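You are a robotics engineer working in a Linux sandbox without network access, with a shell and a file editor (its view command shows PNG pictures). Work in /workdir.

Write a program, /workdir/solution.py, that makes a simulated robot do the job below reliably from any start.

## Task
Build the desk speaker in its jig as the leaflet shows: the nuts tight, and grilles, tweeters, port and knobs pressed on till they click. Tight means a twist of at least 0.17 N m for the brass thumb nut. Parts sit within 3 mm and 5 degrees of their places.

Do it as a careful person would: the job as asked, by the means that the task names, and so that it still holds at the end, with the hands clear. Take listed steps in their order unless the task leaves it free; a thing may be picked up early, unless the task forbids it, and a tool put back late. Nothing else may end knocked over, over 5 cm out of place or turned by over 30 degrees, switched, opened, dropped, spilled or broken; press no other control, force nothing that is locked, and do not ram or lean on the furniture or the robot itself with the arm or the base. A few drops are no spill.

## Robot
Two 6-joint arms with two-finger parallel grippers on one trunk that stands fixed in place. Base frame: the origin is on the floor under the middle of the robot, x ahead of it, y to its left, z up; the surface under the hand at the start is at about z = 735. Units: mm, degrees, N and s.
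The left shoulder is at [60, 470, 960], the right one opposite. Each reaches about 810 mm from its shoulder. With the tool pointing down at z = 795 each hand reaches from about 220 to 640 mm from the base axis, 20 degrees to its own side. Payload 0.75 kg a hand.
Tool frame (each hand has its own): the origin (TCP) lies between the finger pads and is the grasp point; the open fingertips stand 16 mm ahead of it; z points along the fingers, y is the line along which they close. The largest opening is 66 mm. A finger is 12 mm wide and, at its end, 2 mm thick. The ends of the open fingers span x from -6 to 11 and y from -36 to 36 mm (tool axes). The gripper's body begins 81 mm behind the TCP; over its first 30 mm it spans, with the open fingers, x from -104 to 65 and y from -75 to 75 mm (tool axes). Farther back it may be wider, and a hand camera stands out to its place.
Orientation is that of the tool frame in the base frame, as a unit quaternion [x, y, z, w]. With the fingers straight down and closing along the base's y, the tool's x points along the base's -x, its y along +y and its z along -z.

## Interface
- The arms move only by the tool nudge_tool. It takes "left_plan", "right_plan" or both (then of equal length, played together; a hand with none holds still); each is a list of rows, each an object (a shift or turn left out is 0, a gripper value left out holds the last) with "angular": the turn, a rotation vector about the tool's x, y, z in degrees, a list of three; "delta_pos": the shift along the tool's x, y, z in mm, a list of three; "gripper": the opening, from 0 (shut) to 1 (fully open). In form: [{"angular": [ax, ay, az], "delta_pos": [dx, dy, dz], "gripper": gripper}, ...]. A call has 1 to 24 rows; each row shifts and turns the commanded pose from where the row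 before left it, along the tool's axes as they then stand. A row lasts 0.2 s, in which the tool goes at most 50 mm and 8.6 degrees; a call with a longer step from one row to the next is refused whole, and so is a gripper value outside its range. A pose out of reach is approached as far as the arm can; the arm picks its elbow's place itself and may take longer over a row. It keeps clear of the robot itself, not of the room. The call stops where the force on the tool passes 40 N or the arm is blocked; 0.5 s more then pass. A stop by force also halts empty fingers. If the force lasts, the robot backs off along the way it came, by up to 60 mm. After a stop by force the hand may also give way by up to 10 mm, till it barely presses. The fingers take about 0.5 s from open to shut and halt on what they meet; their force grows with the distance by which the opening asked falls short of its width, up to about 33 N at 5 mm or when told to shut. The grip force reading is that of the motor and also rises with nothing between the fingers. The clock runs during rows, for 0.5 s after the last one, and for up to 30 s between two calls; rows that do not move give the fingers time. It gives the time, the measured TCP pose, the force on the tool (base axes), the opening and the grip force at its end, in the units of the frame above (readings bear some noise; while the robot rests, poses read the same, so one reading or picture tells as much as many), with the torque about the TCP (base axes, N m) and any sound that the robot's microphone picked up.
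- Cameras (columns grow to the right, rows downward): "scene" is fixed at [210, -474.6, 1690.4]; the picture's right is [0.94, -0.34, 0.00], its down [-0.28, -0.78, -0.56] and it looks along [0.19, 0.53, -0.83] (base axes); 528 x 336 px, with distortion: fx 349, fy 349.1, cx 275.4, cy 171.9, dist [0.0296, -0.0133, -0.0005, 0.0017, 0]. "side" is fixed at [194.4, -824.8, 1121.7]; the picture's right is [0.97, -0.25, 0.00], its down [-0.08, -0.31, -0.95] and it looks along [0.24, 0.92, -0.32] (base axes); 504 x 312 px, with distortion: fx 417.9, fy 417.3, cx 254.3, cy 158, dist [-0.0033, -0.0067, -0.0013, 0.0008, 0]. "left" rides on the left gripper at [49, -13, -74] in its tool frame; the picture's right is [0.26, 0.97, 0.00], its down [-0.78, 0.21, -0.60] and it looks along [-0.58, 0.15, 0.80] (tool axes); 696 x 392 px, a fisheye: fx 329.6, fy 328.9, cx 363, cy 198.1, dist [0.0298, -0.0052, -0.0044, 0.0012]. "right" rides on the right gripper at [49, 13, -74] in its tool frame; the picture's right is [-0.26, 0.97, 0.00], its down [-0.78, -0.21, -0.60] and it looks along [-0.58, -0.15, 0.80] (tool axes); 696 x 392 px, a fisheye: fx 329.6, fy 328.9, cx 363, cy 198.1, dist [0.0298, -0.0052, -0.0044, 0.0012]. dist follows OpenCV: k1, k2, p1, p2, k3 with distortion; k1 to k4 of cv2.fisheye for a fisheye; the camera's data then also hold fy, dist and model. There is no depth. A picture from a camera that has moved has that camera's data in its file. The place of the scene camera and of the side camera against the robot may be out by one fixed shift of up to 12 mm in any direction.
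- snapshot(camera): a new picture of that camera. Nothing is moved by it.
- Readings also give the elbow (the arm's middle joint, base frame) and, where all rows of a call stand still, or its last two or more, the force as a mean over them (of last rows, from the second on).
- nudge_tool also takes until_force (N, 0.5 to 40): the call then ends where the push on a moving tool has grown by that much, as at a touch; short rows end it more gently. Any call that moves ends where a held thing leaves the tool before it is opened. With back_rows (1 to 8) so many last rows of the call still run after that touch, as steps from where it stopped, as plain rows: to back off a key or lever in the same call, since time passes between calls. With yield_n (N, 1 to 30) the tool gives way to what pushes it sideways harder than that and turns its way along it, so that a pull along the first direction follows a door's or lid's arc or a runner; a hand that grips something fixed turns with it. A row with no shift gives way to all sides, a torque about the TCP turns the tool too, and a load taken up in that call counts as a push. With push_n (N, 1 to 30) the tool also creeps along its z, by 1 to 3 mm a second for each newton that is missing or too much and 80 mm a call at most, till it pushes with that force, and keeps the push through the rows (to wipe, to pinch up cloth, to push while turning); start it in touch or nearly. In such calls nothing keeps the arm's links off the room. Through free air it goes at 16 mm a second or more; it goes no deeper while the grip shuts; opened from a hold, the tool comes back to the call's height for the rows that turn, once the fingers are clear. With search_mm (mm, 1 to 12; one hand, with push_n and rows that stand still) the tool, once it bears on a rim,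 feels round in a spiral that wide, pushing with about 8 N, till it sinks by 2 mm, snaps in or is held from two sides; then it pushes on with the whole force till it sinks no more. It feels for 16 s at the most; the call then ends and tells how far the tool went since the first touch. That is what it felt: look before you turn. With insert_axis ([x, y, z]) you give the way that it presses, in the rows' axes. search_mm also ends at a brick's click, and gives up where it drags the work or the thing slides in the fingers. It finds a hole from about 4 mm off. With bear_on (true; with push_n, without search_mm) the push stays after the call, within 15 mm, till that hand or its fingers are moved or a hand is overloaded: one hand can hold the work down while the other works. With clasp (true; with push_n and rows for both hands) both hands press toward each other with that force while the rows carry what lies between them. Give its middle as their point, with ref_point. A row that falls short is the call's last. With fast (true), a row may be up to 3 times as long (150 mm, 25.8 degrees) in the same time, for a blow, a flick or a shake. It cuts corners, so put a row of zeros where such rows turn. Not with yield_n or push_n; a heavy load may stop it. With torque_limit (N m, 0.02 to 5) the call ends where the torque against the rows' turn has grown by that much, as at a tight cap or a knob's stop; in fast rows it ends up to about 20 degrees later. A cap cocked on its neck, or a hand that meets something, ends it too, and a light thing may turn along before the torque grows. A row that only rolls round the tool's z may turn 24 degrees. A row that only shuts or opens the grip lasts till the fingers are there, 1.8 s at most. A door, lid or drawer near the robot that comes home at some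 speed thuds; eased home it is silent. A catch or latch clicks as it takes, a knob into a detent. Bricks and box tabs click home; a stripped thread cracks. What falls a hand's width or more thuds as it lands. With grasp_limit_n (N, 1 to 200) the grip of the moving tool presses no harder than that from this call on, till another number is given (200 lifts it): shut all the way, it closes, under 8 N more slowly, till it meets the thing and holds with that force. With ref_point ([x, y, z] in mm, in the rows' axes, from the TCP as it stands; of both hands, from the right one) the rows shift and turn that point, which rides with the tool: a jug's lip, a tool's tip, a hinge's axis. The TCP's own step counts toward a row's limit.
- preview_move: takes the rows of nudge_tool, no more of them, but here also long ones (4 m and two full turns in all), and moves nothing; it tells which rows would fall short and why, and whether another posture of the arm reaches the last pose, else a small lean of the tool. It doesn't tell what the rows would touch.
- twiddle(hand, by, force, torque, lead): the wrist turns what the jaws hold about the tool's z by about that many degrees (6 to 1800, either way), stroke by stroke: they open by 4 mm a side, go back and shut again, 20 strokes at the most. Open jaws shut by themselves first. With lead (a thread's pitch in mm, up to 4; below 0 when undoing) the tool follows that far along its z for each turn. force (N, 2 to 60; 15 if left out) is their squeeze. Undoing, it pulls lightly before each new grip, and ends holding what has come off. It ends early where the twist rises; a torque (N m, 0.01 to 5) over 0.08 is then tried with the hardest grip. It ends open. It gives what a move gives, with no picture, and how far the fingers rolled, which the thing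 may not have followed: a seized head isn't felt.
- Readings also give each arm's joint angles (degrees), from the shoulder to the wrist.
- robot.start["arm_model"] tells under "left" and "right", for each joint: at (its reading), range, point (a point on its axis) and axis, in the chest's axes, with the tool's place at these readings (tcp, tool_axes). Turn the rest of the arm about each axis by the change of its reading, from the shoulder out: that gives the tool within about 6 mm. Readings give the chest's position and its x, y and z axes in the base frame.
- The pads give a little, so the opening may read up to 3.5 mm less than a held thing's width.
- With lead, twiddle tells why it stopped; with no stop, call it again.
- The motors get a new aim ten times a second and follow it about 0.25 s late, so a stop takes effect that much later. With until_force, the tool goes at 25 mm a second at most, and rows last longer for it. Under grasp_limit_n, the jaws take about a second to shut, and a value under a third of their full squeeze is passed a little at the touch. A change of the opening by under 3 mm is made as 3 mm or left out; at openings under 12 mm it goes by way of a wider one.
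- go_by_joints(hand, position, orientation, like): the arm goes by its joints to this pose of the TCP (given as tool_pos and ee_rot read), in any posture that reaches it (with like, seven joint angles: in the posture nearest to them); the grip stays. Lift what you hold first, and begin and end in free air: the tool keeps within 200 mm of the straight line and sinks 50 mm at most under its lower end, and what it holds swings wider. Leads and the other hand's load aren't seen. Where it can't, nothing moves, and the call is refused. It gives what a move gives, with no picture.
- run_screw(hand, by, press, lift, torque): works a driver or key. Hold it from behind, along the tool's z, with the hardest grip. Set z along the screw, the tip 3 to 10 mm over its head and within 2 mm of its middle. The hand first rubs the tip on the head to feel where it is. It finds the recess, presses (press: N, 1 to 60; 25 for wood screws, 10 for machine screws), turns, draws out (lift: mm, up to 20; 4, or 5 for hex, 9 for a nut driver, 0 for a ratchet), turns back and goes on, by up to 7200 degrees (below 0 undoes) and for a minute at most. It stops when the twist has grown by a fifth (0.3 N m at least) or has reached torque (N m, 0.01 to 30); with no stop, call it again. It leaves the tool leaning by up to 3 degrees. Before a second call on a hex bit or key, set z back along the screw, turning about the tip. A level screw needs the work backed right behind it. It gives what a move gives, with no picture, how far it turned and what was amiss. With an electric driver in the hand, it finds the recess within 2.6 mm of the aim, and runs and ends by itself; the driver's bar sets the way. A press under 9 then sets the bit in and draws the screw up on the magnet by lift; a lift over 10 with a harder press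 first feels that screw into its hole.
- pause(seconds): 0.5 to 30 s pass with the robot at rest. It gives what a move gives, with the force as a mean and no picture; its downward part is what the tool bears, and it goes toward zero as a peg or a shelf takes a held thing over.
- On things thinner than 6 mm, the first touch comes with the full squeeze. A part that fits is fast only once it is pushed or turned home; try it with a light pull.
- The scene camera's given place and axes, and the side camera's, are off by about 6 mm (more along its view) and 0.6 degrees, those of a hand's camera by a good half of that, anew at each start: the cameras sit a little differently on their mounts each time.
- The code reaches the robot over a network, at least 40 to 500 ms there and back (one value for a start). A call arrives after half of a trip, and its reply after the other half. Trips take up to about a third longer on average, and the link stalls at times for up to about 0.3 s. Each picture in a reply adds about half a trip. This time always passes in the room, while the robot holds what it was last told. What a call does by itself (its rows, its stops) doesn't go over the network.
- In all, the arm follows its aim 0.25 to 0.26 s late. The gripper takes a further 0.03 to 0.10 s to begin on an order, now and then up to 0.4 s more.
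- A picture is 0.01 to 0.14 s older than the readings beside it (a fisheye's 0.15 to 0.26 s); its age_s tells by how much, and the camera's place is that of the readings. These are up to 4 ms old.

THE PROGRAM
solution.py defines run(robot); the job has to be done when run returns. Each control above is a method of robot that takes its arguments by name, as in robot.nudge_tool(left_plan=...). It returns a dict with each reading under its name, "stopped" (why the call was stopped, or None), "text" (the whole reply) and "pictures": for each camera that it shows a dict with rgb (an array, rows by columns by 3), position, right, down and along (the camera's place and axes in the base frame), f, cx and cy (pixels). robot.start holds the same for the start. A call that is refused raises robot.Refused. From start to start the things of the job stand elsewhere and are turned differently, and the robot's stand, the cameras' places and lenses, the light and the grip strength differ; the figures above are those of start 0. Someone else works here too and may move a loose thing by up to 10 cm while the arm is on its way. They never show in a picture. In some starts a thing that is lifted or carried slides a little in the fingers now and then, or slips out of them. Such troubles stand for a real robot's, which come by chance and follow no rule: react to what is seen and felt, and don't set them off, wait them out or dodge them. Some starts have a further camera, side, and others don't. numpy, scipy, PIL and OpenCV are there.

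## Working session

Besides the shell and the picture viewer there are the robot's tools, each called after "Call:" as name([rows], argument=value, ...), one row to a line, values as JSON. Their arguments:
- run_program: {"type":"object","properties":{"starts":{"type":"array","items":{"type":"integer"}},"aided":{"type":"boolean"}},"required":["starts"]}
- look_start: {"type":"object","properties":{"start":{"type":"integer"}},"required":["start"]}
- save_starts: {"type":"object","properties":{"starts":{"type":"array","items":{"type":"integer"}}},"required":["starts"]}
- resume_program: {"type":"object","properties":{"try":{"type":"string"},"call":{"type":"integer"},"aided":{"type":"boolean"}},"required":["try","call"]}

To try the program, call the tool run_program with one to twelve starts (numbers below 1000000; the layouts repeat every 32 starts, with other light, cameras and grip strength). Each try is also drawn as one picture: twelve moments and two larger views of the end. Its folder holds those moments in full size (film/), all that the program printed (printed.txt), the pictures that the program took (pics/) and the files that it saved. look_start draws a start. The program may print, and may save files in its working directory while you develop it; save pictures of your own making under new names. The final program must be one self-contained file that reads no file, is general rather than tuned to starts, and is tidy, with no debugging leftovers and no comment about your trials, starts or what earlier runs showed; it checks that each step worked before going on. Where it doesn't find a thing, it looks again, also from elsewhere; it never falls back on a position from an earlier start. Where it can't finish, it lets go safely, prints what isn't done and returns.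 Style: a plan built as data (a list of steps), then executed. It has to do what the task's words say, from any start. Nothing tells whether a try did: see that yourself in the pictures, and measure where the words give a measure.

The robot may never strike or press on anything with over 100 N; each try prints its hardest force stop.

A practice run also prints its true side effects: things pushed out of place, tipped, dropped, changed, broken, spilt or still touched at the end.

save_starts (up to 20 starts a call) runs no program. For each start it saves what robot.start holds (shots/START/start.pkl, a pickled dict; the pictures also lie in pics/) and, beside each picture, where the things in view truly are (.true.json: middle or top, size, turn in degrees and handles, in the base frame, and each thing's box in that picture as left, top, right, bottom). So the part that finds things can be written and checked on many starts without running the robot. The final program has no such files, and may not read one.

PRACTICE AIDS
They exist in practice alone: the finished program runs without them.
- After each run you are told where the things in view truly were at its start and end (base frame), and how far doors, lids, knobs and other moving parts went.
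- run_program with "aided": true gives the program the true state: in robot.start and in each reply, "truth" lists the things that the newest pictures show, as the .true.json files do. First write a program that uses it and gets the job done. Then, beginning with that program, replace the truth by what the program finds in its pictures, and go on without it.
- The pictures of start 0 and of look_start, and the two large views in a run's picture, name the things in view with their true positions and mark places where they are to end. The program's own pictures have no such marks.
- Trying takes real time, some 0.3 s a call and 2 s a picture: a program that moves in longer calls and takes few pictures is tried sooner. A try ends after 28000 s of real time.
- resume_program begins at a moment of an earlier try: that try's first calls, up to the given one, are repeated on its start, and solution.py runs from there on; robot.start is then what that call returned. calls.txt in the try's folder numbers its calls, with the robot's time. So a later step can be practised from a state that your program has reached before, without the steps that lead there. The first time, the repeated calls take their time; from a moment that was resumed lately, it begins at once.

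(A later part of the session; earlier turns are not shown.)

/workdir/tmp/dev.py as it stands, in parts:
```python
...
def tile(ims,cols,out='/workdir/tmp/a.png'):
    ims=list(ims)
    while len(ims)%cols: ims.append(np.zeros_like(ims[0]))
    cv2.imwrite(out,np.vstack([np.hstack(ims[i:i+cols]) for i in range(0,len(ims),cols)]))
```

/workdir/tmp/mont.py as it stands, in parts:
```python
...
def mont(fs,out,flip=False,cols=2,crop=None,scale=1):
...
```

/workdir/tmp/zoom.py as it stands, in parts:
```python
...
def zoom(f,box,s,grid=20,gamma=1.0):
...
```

```bash
cd /workdir; cat tmp/pm.py tmp/pm3.py tmp/ke.py tmp/truths.py solution.py; ls runs/005_start0 runs/005_start0/pics
```

```text
from dev import *
PLY=(235,190,130); WALNUT=(125,85,55); BLACK=(35,33,32); BRASS=(215,165,45); STEEL=(200,200,200); DARK=(45,35,25)
def cab(d):
    S=[box((-70+d['t'],70-d['t']),(-140+d['t'],140-d['t']),(0,d['fl']),(200,160,110),False)]
    H=d['H'];t=d['t']
    for s in(-1,1):
        S+=[box((s*70,s*(70-t)),(-140,140),(0,H),WALNUT),box((-70+t,70-t),(s*140,s*(140-t)),(0,H),WALNUT)]
        S+=[box((s*(70-t),s*(70-t-.01)),(-140+t,140-t),(d['fl'],d['fl']+.01),WALNUT),box((-70+t,70-t),(s*(140-t),s*(140-t-.01)),(d['fl'],d['fl']+.01),WALNUT)]
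        S+=[cylinder(d['px'],s*d['py'],(d['fl'],d['pz']),d['pd'],(170,115,20))]
        cz=(d['fl'],d['cz'])
        S+=[box((d['c0'],d['c1']),(s*d['cy'],s*(d['cy']-d['ct'])),cz,BLACK),box((d['c0'],d['c0']+d['ct']),(s*d['cy'],s*d['cg']),cz,BLACK),box((d['c1'],d['c1']-d['ct']),(s*d['cy'],s*d['cg']),cz,BLACK)]
        for u in(-1,1):
            S+=[box((u*d['pin'],u*(70-t)),(s*(70+d['pin']),s*(140-t)),(d['fl'],d['pH']),PLY),cylinder(u*d['sx'],s*d['sy'],(H,d['sz']),d['sd'],STEEL)]
            for k in(-1,1): S+=[box((u*(70-t),u*d['rx']),(s*(d['ry']+k*d['r0']),s*(d['ry']+k*d['r1'])),(d['fl'],d['rz']),PLY)]
    return Shape(S)
CAB=dict(t=9,fl=9,H=72,px=16,py=21,pz=19,pd=4,cz=17,c0=-49,c1=-4,cy=37.5,ct=3,cg=14,pin=39,pH=72,sx=50,sy=120,sz=90,sd=6,rx=55,ry=44,r0=4,r1=8.5,rz=67)
def baf(d):
    S=[box((-70,70),(-140,140),(-9,0),(245,195,125)),spot(d['ox'],0,0,d['od'],DARK)]
    for s in(-1,1):
        S+=[spot(d['dx'],s*d['dy'],0,d['dd'],DARK),spot(d['tx'],s*d['ty'],0,d['td'],DARK),spot(d['kx'],s*d['ky'],0,d['kd'],DARK)]
        S+=[spot(u*d['sx'],s*d['sy'],0,d['sd'],DARK) for u in(-1,1)]
    return Shape(S)
BAF=dict(ox=-24,od=28,dx=-14,dy=76,dd=40,tx=42,ty=76,td=24,kx=40,ky=16,kd=9,sx=50,sy=120,sd=7)
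def crude(v):
    for poly in ([(250,98),(0,135),(0,392),(150,392),(252,140)],[(460,150),(696,280),(696,392),(478,392),(443,182)]):
        yield np.array(poly)
def mkview(f,w=66):
    p=loadpic(f); v=View(p,campose(p)); a,b=crude(v); k=(66-w)/2
    a=a+[3.4*k,.7*k]; b=b-[3.1*k,.8*k]; a[1:3,0]=0; b[1:3,0]=696; a[3,0]+=k; b[3,0]-=k;a[2:4,1]=392;b[2:4,1]=392; b[1,1]-=k
    for q in (a,b):
        if 'right' in f: q=q*[-1,1]+[726,0]
        cv2.fillPoly(v.free,[q.astype(np.int32)],0); cv2.polylines(v.free,[q.astype(np.int32)],True,0,14)
    return v
def basepos(s):
    from truths import things
    return np.array([t for t in things(s) if t['name']=='front baffle'][0]['centre'])
if __name__=='__main__':
    ims=[]
    for f,w,sh,T in (('130_left',66,cab(CAB),upright(490,125,735)),('140_left',66,cab(CAB),upright(490,125,735)),('144_left',40,baf(BAF),upright(410,458,764)),('155_right',40,cab(CAB),upright(490,125,735))):
        v=mkview(f'../runs/005_start0/pics/{f}.png',w); t=time.time()
        r=v.search(sh,T,[15,15,15,5,5,5],v.eye,40); print(r.share,r.count,twist_between(T,r.T,v.eye),time.time()-t)
        ims.append(overlay(v,[(sh,r.T)],2,(80,0,620,260)))
    tile(ims,2)
from pm import *
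from dims import refine
from truths import things
WHITE=(235,232,222);SILVER=(215,215,215);RED=(200,25,28);GREEN=(20,125,55);BLUE=(15,100,200);FOAM=(215,200,105)
M={}
M['brass thumb nut']=(lambda d:Shape([cylinder(0,0,(0,d['z0']),d['d0'],BRASS,False),cylinder(0,0,(d['z0'],d['z1']),d['d'],BRASS),spot(0,0,d['z1'],d['h'],DARK)],1.5),dict(z0=3,d0=12,z1=13,d=24.5,h=5.5))
M['full range driver']=(lambda d:Shape([cylinder(0,0,(0,d['z0']),d['d0'],BLACK),cylinder(0,0,(11,16),33,BLACK,False),cylinder(0,0,(16,20),38,BLACK,False),cylinder(0,0,(d['z1'],d['z2']),d['d'],SILVER)],2),dict(z0=11,d0=30,z1=20,z2=28,d=50.5))
M['driver grille']=(lambda d:Shape([cylinder(0,0,(0,d['z1']),d['d'],(45,45,45))],2),dict(z1=14.5,d=59))
M['small tweeter']=(lambda d:Shape([cylinder(0,0,(0,d['z1']),d['d0'],BLACK),cylinder(0,0,(d['z1'],d['z2']),d['d'],SILVER),spot(0,0,d['z2'],d['h'],(70,68,68))],1.5),dict(d0=22,z1=13,z2=20,d=33,h=21))
M['port']=(lambda d:Shape([cylinder(0,0,(0,d['z1']),d['d0'],BLACK),cylinder(0,0,(d['z1'],d['z2']),d['d'],(50,48,46)),spot(0,0,d['z2'],d['h'],(12,12,12))],1.5),dict(d0=26,z1=35,z2=42,d=36,h=27))
M['knob']=(lambda d:Shape([cylinder(0,0,(0,d['z1']),d['d'],RED)],1.5),dict(z1=16,d=20))
M['battery pack']=(lambda d:Shape([box(span(0,d['l']),span(0,d['w']),(0,d['h']),BLUE),box(span(0,d['a']),span(0,d['b']),(d['h'],d['h']+.02),WHITE)],2),dict(l=65,w=36,h=19,a=46,b=16))
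M['damping pad']=(lambda d:Shape([box(span(0,d['l']),span(0,d['w']),(0,d['h']),FOAM)],3),dict(l=46,w=78,h=28))
def amp(d):
    S=[box(span(0,d['l']),span(0,d['w']),(0,d['t']),GREEN),box(span(0,d['hl']),(d['h0'],d['h1']),(d['t'],d['hz']),BLACK)]
    for s in(-1,1): S+=[box(span(s*d['px'],d['pw']),span(d['py'],d['pw']),(d['t'],d['pz']),(200,205,205)),cylinder(s*d['px'],d['py'],(d['pz'],d['sz']),d['sd'],(240,240,240)),spot(s*d['ox'],d['oy'],d['t'],d['od'],(90,90,80))]
    return Shape(S,2)
M['control amplifier']=(amp,dict(l=56,w=44,t=2,hl=22,h0=-20,h1=-8,hz=17,px=16,py=11,pw=16,pz=18,sz=81,sd=6,ox=21,oy=-12,od=5))
if __name__=='__main__':
  F=pickle.load(open('fits.pkl','rb')); V={}
  for f,T,C,kind in F:
    s=int(f.split('start')[1].split('/')[0]); B=basepos(s)
    if f in V: continue
    W=upright(B[0]+70,B[1]-328,734.3) if kind=='cab' else upright(B[0],B[1],764)
    v=mkview(f,40 if f[-13:-10] in('144','147','155','140') and '005' in f else 66); v.T=W@inv(T)@C; V[f]=(s,v,[(cab(CAB),upright(B[0]+70,B[1]-328,734.3))])
  v=V['../runs/005_start0/pics/140_left.png'][1]
  extra=[dict(name='knob',centre=v.on_level(np.array([342.,222]),745),yaw=0),dict(name='port',centre=v.on_level(np.array([215.,283]),738),yaw=0)]
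  print(extra)
  ims=[]
  for name,(mk,d) in M.items():
    obs=[];sh=mk(d)
    for f,(s,v,oth) in V.items():
        for t in things(s)+(extra if s==0 else []):
            if t['name']!=name: continue
            T=upright(*t['centre'][:2],735,t['yaw'])
            if np.linalg.norm(T[:3,3]-v.eye)>330: continue
            lw=[4,4,.3,.1,.1,3]
            r=v.search(sh,T,lw,T[:3,3],8,oth,tries=1)
            if r.share>.5 and r.count>30: obs.append(dict(v=v,T=r.T,leeway=lw,pivot=T[:3,3],prior=T,others=oth))
    print(name,len(obs))
    if not obs: continue
    d=refine(mk,d,obs,reaches=(4,3,3,2,2))
    print('   offs',np.mean([(inv(o['prior'])@o['T'])[:3,3] for o in obs],0))
    o=min(obs,key=lambda o:np.linalg.norm(o['T'][:3,3]-o['v'].eye)/o['share']**2); c=o['v'].project(apply(o['T'],[0,0,12])).astype(int)
    ims.append(overlay(o['v'],[(mk(d),o['T'])],3,(c[0]-70,c[1]-60,c[0]+70,c[1]+60),o['others']))
  tile(ims,3)
from pm import *
import xlib2 as x2
from scipy.optimize import least_squares
F=pickle.load(open('fits.pkl','rb'))
def mount(h):
    s=1 if h=='right' else -1
    R=Rotation.from_matrix(np.array([[-s*.2565,.9665,0],[-.776,-s*.2055,-.596],[-.576,-s*.153,.803]]).T).as_matrix()
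    return pose((48.6,s*12.8,-74.3),R)
def chain(h,a):
    R=rot_z(a[0]); P=[x2.SH[h]];A=[UP]; P.append(P[0]);A.append(R[:,1]); R=R@rot_y(a[1]); p=P[0]+R@[59.55,0,300]; P.append(p);A.append(R[:,1])
    R=R@rot_y(a[2]); p=p+R@[0,0,300]; P+=[p,p,p]; A.append(R[:,2]); R=R@rot_z(a[3]); A.append(R[:,1]); R=R@rot_y(a[4]); A.append(R[:,2]); R=R@rot_z(a[5])
    return np.array(P),np.array(A),pose(p+199.7*R[:,2],R)
def grav(h,a):
    P,A,T=chain(h,a); ms=[(1,.8,(P[1]+2*P[2])/3),(2,.75,(P[2]+P[3])/2),(5,.9,apply(T,[-15,0,-115]))]
    return np.array([sum(np.cross(c-P[j],[0,0,-m*9.81/1000])@A[j] for k,m,c in ms if k>=j) for j in range(6)])
data={}
for f,T,C,kind in F:
    s=int(f.split('start')[1].split('/')[0]); h='left' if 'left' in f else 'right'; B=basepos(s)
    W=upright(B[0]+70,B[1]-328,734.3) if kind=='cab' else upright(B[0],B[1],764)
    Tr=C@inv(mount(h)); a=x2.ik(h,Tr[:3,3],Tr[:3,:3]); Ct=W@inv(T)@C
    data.setdefault((s,h),[]).append((f,a,Ct,C))
if __name__=='__main__':
  for (s,h),D in data.items():
    print(s,h,len(D))
    if len(D)<4: continue
    def mod(x,a): return chain(h,a+x[:6]+x[12:18]*grav(h,a))[2]@mount(h)@pose(x[6:9],rot(x[9:12]))
    def res(x): return np.concatenate([x/([2]*6+[2]*3+[.3]*3+[1e-3,.5,.5,2,2,2])]+[twist_between(mod(x,a),Ct,Ct[:3,3])/([.5]*3+[.15]*3) for f,a,Ct,C in D])
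    r=least_squares(res,np.zeros(18)); print(r.x[:6],r.x[6:12],r.x[12:])
    for f,a,Ct,C in D: print(f[8:11],f[-13:-4],a.round(0),twist_between(C,Ct,C[:3,3]).round(1),twist_between(mod(r.x,a),Ct,Ct[:3,3]).round(1))
import json,glob,collections
def things(s):
    out={}
    for f in glob.glob(f'/workdir/shots/{s}/pics/*.true.json'):
        for t in json.load(open(f))['things']:
            out[(t['name'],tuple(t['centre']))]=t
    return list(out.values())
if __name__=='__main__':
    by=collections.defaultdict(list)
    for s in range(32):
        for t in things(s): by[t['name']].append((s,t))
    for n,l in by.items():
        import numpy as np
        c=np.array([t['centre'] for s,t in l])
        print(n,len(l),'min',c.min(0),'max',c.max(0),'sizes',collections.Counter(tuple(t['size']) for s,t in l).most_common(4), set(k for s,t in l for k in t))
    for n in ['front baffle','control amplifier','battery pack','ply divider','damping pad']:
        print(n,[(s,*map(int,t['centre']),int(t['yaw'])) for s,t in by[n]])
import numpy as np, time, pickle
from scipy.spatial.transform import Rotation as Rot
np.set_printoptions(suppress=True,precision=2,linewidth=200)
DOWN=np.diag([-1.,1,-1])
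def Rz(a): c,s=np.cos(np.radians(a)),np.sin(np.radians(a)); return np.array([[c,-s,0],[s,c,0],[0,0,1]])
def Ry(a): c,s=np.cos(np.radians(a)),np.sin(np.radians(a)); return np.array([[c,0,s],[0,1,0],[-s,0,c]])
def ori(yaw=0,pitch=0): return Rz(yaw)@Ry(-pitch)@DOWN
SH={'left':np.array([60,470,960.]),'right':np.array([60,-470,960.])}
SG={'left':np.array([-1,1,1,-1,1,-1]),'right':np.ones(6)}
def fk(h,a):
    R=Rz(a[0])@Ry(a[1]); p=SH[h]+R@[59.55,0,300]; R=R@Ry(a[2]); p=p+R@[0,0,300]
    R=R@Rz(a[3])@Ry(a[4])@Rz(a[5]); return p+199.7*R[:,2],R
def ik(h,p,R):
    w=np.array(p)-199.7*R[:,2]-SH[h]; a1=np.degrees(np.arctan2(w[1],w[0])); r=np.hypot(w[0],w[1]); d=np.linalg.norm(w)
    U=np.hypot(59.55,300); b=np.degrees(np.arctan2(59.55,300))
    c=(d*d-U*U-9e4)/(2*U*300)
    if abs(c)>1: return None
    e=np.arccos(c); a2=np.degrees(np.arctan2(r,w[2])-np.arctan2(300*np.sin(e),U+300*c))-b; a3=np.degrees(e)+b
    M=(Rz(a1)@Ry(a2+a3)).T@R
    return np.array([a1,a2,a3,np.degrees(np.arctan2(M[1,2],M[0,2])),np.degrees(np.arccos(M[2,2])),np.degrees(np.arctan2(M[2,1],-M[2,0]))])
class X:
    def __init__(s,robot):
        s.robot=robot; r=s.r=robot.start; s.log=[]
        s.cmd={h:s.meas(h) for h in SH}
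        s.cam={}
        for h in SH:
            p=r['pictures'][h]; t,R=s.meas(h)
            s.cam[h]=(R.T@(p['position']-t),R.T@np.array([p['right'],p['down'],p['along']]).T)
    def meas(s,h): return np.array(s.r[h+'_tool_pos']),Rot.from_quat(s.r[h+'_ee_rot']).as_matrix()
    def q(s,h): return np.array(s.r[h+'_joint angles'])[[0,1,3,4,5,6]]*SG[h]
    def extra(s,r):
        return [l for l in r['text'].split('\n') if not (l.startswith(('left_','right_','chest','time','stops so far')) or 'joints allow' in l)]
    def rows(s,h,p,R,g=None,step=40,n=None):
        p0,R0=s.cmd[h]; p=np.array(p,float)
        rv=Rot.from_matrix(R0.T@R).as_rotvec()
        n=n or int(max(1,np.ceil(np.linalg.norm(p-p0)/step),np.ceil(np.degrees(np.linalg.norm(rv))/8)))
        rows=[];Rc=R0
        for i in range(n):
            rows.append({'delta_pos':list(Rc.T@(p-p0)/n),'angular':list(np.degrees(rv)/n)})
            if g is not None: rows[-1]['gripper']=g
            Rc=Rc@Rot.from_rotvec(rv/n).as_matrix()
        s.cmd[h]=(p,R)
        return rows
    def jrows(s,h,a,g=None):
        a0=ik(h,*s.cmd[h]); rows=[]
        for i in range(1,21): rows_i=None
        ps=[fk(h,a0+(a-a0)*t) for t in np.linspace(0,1,11)]
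        n=int(np.ceil(max(1,max(np.linalg.norm(u[0]-v[0])/4.5 for u,v in zip(ps,ps[1:])),max(np.degrees(Rot.from_matrix(u[1].T@v[1]).magnitude())/.8 for u,v in zip(ps,ps[1:])))))
        for i in range(1,n+1): rows+=s.rows(h,*fk(h,a0+(a-a0)*i/n),g,n=1)
        return rows
    def note(s,tag,say=False):
        r=s.r; ex=s.extra(r)
        s.log.append(dict(tag=tag,cmd=dict(s.cmd),r={k:v for k,v in r.items() if k not in('pictures','truth')}))
        if ex or say: print(tag,'t',r['time'],r['stopped'],ex)
    def play(s,plans,tag='',**kw):
        n=max(map(len,plans.values()))
        for v in plans.values(): v+=[{}]*(n-len(v))
        for i in range(0,n,24):
            r=s.r=s.robot.nudge_tool(**{h+'_plan':v[i:i+24] for h,v in plans.items()},**kw)
            if s.extra(r): break
        s.note(tag)
        if r['stopped'] or 'out of reach' in r['text']:
            for h in plans: s.cmd[h]=s.meas(h)
        return r
    def pause(s,t,tag='pause'): s.r=s.robot.pause(seconds=t); s.note(tag)
    def go(s,h,p,R,g=None,step=40,tag='go',**kw): return s.play({h:s.rows(h,p,R,g,step)},tag,**kw)
    def goj(s,h,p,R,g=None,tag='goj'):
        a=ik(h,p,R)
        if a is None or a[2]<25 or not 8<a[4]<122 or abs(a[3])>80: print('skip',h,p,a); return None
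        return s.play({h:s.jrows(h,a,g)},tag)
    def snap(s,c):
        r=s.robot.snapshot(camera=c); s.log.append(dict(snap=c,pic={k:v for k,v in r['pictures'][c].items() if k!='rgb'},r=s.log[-1].get('r') if s.log else None)); return r['pictures'][c]
    def viewpose(s,h,target,az,el,dist,up=0):
        a,e=np.radians([az,el+up]); along=np.array([np.cos(a)*np.cos(e),np.sin(a)*np.cos(e),-np.sin(e)])
        e0=np.radians(el); d=np.array([np.cos(a)*np.cos(e0),np.sin(a)*np.cos(e0),-np.sin(e0)])
        right=np.array([-np.sin(a),np.cos(a),0]); Rc=np.array([right,np.cross(along,right),along]).T
        R=Rot.from_matrix(Rc@s.cam[h][1].T).as_matrix(); return np.array(target)-dist*d-R@s.cam[h][0],R
    def view(s,h,*a,g=None,**k):
        if s.goj(h,*s.viewpose(h,*a,**k),g): return s.snap(h)
    def done(s): pickle.dump(s.log,open('log.pkl','wb'))
def run(robot):
    x=X(robot); t0=time.time(); print('wall',t0)
    B=np.array([t for t in robot.start['truth'] if t['name']=='front baffle'][0]['centre']); C=B+[80,-333,20]
    try:
        x.play({'left':x.jrows('left',ik('left',[400,350,950],ori(-20))),'right':x.jrows('right',ik('right',[400,-350,950],ori(20)))})
        rng=np.random.default_rng(int(B[0]+B[1]))
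        for h,sg in(('left',-1),):
            for z,pit in((800,0),(850,30)):
                for d in (580,590,596,600,604):
                    R=ori(sg*10,pit); p=SH[h]+Rz(sg*10)@[np.sqrt(d*d-(z-199.7*R[2,2]-960)**2),0,0]; p[2]=z-199.7*R[2,2]; p=p+199.7*R[:,2]
                    p0,R0=x.cmd[h]
                    print(z,pit,d,robot.preview_move(left_plan=[{'delta_pos':list(R0.T@(p-p0)),'angular':list(np.degrees(Rot.from_matrix(R0.T@R).as_rotvec()))}])['text'][:200])
        for P,yaw,pit in (([480,200,900],-30,0),([560,140,880],-35,25)):
            a={h:ik(h,np.array(P)*[1,-sg,1]+[0,0 if sg<0 else -60,0],ori(-sg*yaw,pit)) for h,sg in(('left',-1),('right',1))}
            x.play({h:x.jrows(h,a[h]) for h in a},'arrive'); x.pause(1)
            for st in [.4]*7+[-.4]*12+[.4]*5:
                for h in a: a[h]=a[h]+st*np.array([1,1,-1,1,1,1])
                x.play({h:x.jrows(h,a[h]) for h in a},'stair')
            x.pause(1)
            a0=dict(a)
            for i in range(14):
                for h in a: a[h]=a0[h]+rng.normal(0,1.5,6)
                x.play({h:x.jrows(h,a[h]) for h in a},'rand')
                if i%3==0: x.pause(.5)
        x.play({'right':x.jrows('right',ik('right',[400,-400,950],ori(20)))})
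        for az,el,d in((0,70,280),(-40,60,300),(-90,65,260),(-20,50,220),(-60,45,230),(20,55,250),(-120,65,250),(-30,80,230),(-70,55,200)):
            x.view('left',C,az,el,d,up=-18)
        for az,el,d,g in((0,70,280,.6),(-60,65,260,.3),(40,70,220,0)):
            x.view('left',B,az,el,d,up=-18,g=g)
        x.goj('left',[400,450,950],ori(0),1)
        for az,el,d,g in((30,50,300,1),(60,45,280,.6),(90,50,280,.3),(10,45,260,0)):
            x.view('right',C,az,el,d,up=-15,g=g)
    finally: x.done(); print('wall',time.time()-t0,x.r['time'])
runs/005_start0:
calls.txt
film
film.png
log.pkl
pics
printed.txt
solution.py

runs/005_start0/pics:
000_left.json
000_left.png
000_right.json
000_right.png
000_scene.json
000_scene.png
000_side.json
000_side.png
123_left.json
123_left.png
125_left.json
125_left.png
128_left.json
128_left.png
130_left.json
130_left.png
132_left.json
132_left.png
135_left.json
135_left.png
137_left.json
137_left.png
140_left.json
140_left.png
142_left.json
142_left.png
144_left.json
144_left.png
147_left.json
147_left.png
149_left.json
149_left.png
153_right.json
153_right.png
155_right.json
155_right.png
```

View /workdir/start0/pics/000_scene.png

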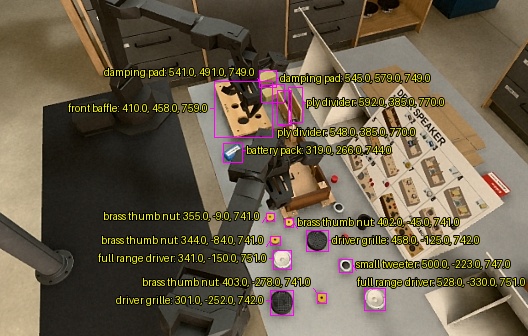

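View /workdir/start0/pics/000_left.png

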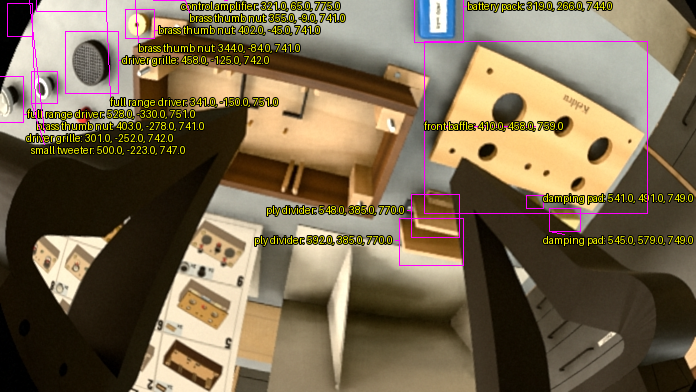

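```bash
cd /workdir/tmp; cat mont.py zoom.py; python -c "
from dev import *
fs=['123_left','128_left','135_left','140_left','149_left','155_right']
tile([cv2.imread(f'../runs/005_start0/pics/{f}.png') for f in fs],2)
"; ls ../runs/003_start0/pics ../runs/004_start0/pics | grep png | tr '\n' ' '
```

```text
import sys,glob,cv2,numpy as np
# mont.py run cam idx... : montage of the idx-th pictures
def mont(fs,out,flip=False,cols=2,crop=None,scale=1):
    ims=[]
    for f in fs:
        im=cv2.imread(f)
        if crop: im=im[crop[1]:crop[3],crop[0]:crop[2]]
        if flip: im=im[::-1,::-1].copy()
        if scale!=1: im=cv2.resize(im,None,fx=scale,fy=scale,interpolation=cv2.INTER_CUBIC)
        im=im.copy(); cv2.putText(im,f.split('/')[-1][:-4],(5,15),0,0.5,(0,255,0),1); ims.append(im)
    while len(ims)%cols: ims.append(np.zeros_like(ims[0]))
    cv2.imwrite(out,np.vstack([np.hstack(ims[i:i+cols]) for i in range(0,len(ims),cols)]))
import cv2,numpy as np
def zoom(f,box,s,grid=20,gamma=1.0):
    im=cv2.imread(f) if isinstance(f,str) else f
    x0,y0,x1,y1=box
    M=np.array([[s,0,-x0*s],[0,s,-y0*s]],float)
    z=cv2.warpAffine(im,M,((x1-x0)*s,(y1-y0)*s),flags=cv2.INTER_CUBIC)
    if gamma!=1: z=(255*(z/255.)**gamma).astype(np.uint8)
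    if grid:
        for x in range(-(-x0//grid)*grid,x1,grid):
            cv2.putText(z,str(x),((x-x0)*s+2,12),0,0.4,(0,255,0),1)
            for y in range(-(-y0//grid)*grid,y1,grid): cv2.drawMarker(z,((x-x0)*s,(y-y0)*s),(0,255,0),cv2.MARKER_CROSS,5,1)
        for y in range(-(-y0//grid)*grid,y1,grid): cv2.putText(z,str(y),(2,(y-y0)*s-2),0,0.4,(0,255,0),1)
    return z
000_left.png 000_right.png 000_scene.png 000_side.png 002_left.png 004_right.png 007_right.png 009_right.png 011_right.png 014_right.png 016_right.png 022_left.png 024_left.png 026_left.png 029_left.png 000_left.png 000_right.png 000_scene.png 000_side.png 005_right.png 007_right.png 009_right.png 012_right.png 014_right.png 016_right.png 020_right.png 022_right.png 025_right.png 028_right.png 030_right.png 033_right.png 035_right.png 039_left.png 041_left.png 043_left.png 046_left.png 048_left.png 051_left.png 053_left.png 056_left.png 058_left.png 059_scene.png 060_side.png 
```

View /workdir/tmp/a.png

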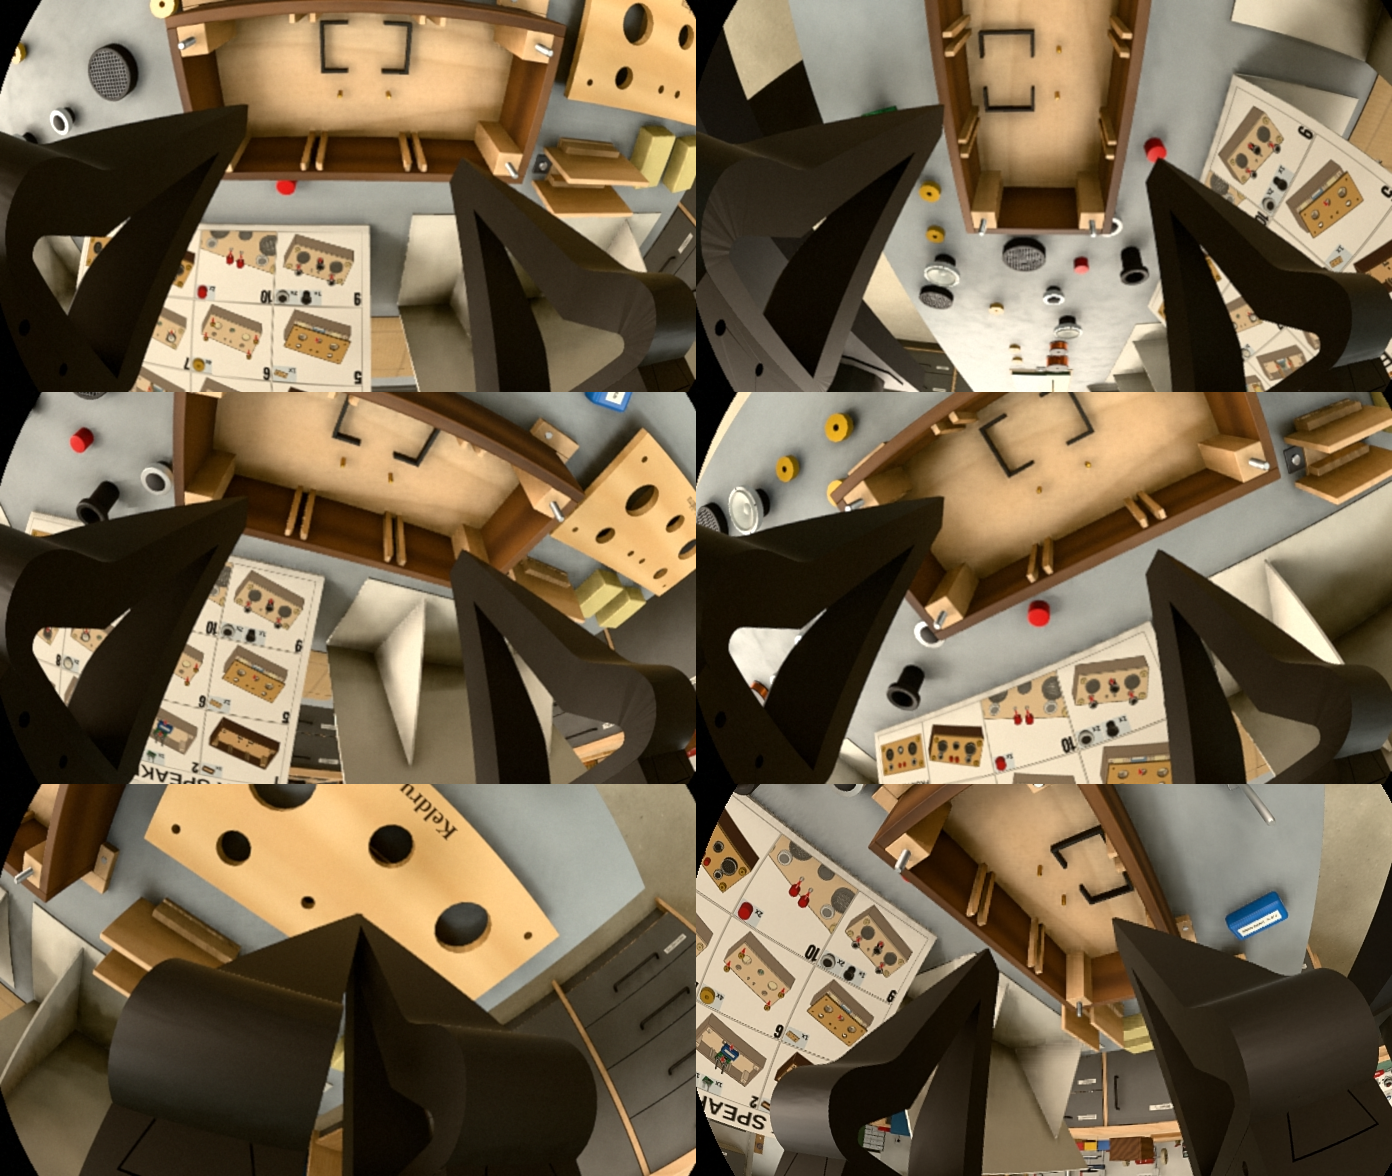

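```bash
cd /workdir/tmp; python -c "
from mont import mont
import glob
fs=sorted(glob.glob('../runs/004_start0/pics/0[0-3]*_right.png'))[1:]+sorted(glob.glob('../runs/003_start0/pics/0*_right.png'))[1:]
mont(fs,'a.png',flip=True,cols=4,scale=.6)
"
```

```text
(no output)
```

View /workdir/tmp/a.png

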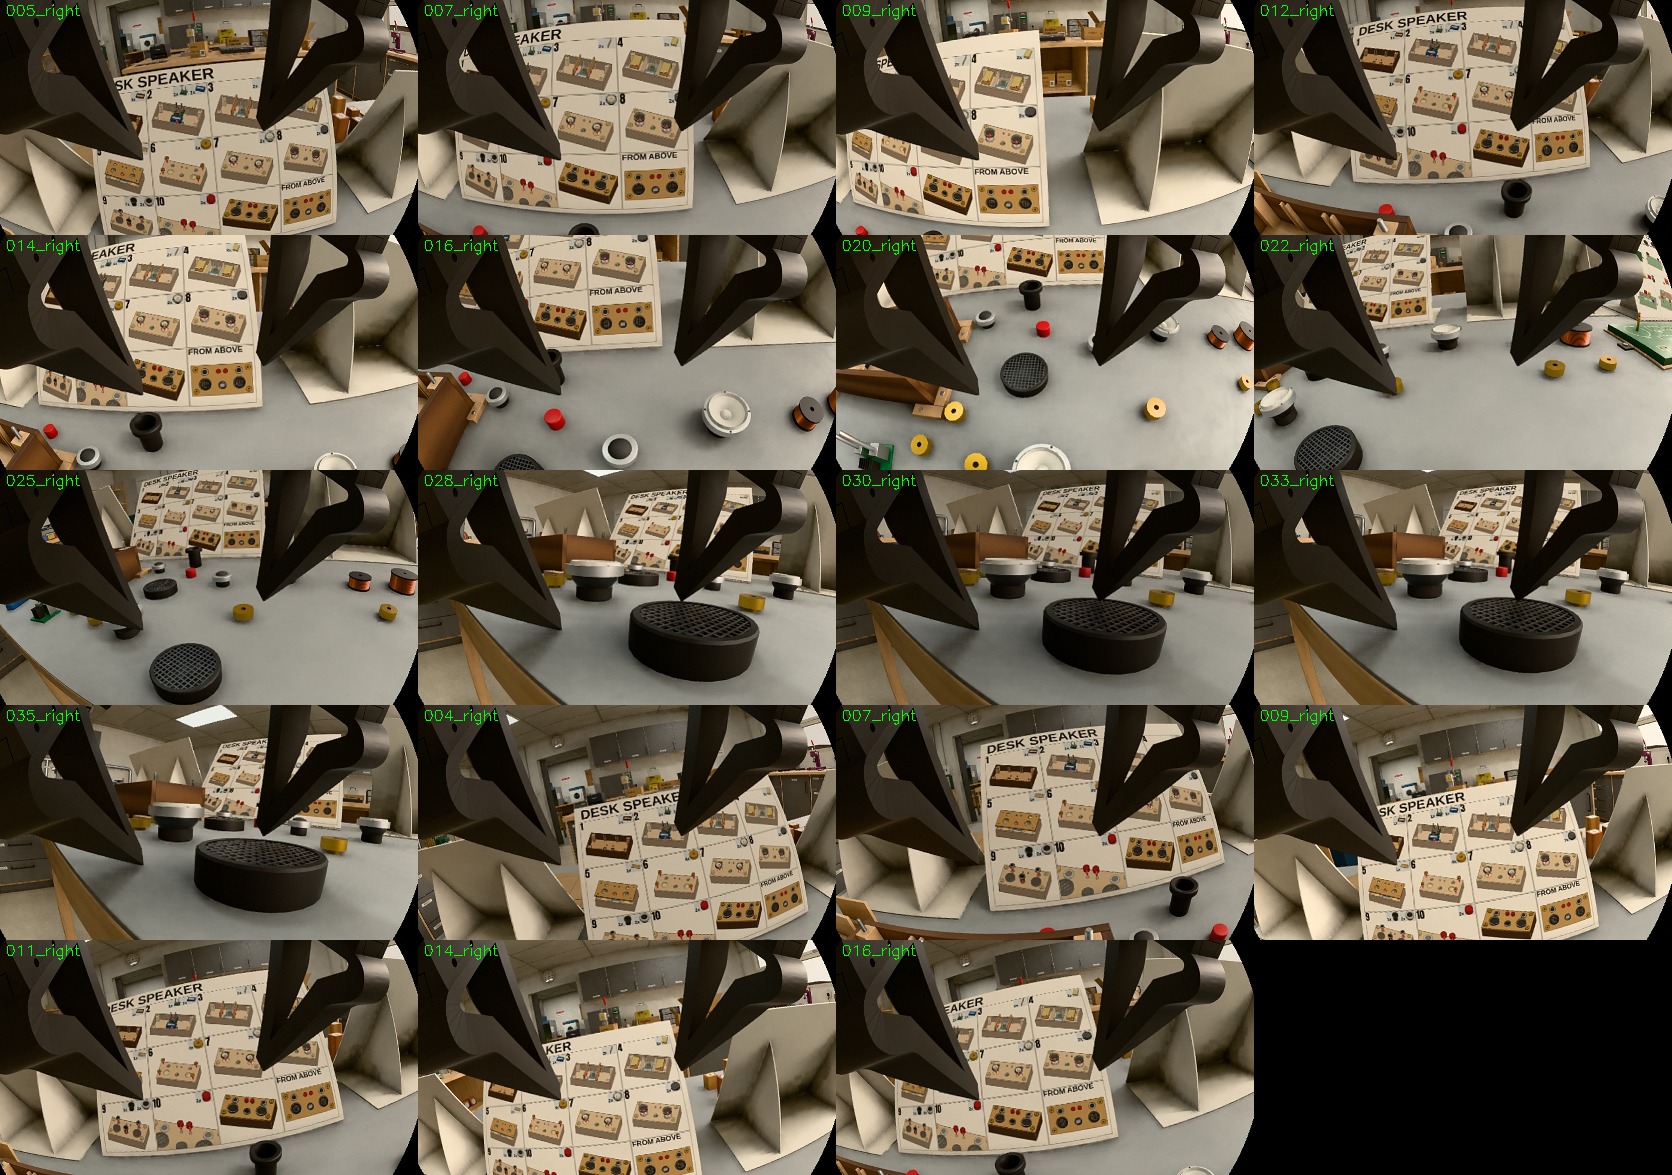

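```bash
cd /workdir/tmp; python -c "
import cv2,numpy as np
from zoom import zoom
a=cv2.imread('../runs/004_start0/pics/009_right.png')[::-1,::-1].copy()
b=cv2.imread('../runs/004_start0/pics/005_right.png')[::-1,::-1].copy()
c=cv2.imread('../runs/004_start0/pics/007_right.png')[::-1,::-1].copy()
cv2.imwrite('a.png',np.vstack([np.hstack([zoom(a,(215,70,340,170),6,0),zoom(b,(240,135,365,235),6,0)]),np.hstack([zoom(c,(325,50,450,150),6,0),zoom(b,(345,125,470,225),6,0)])]))
"
```

```text
(no output)
```

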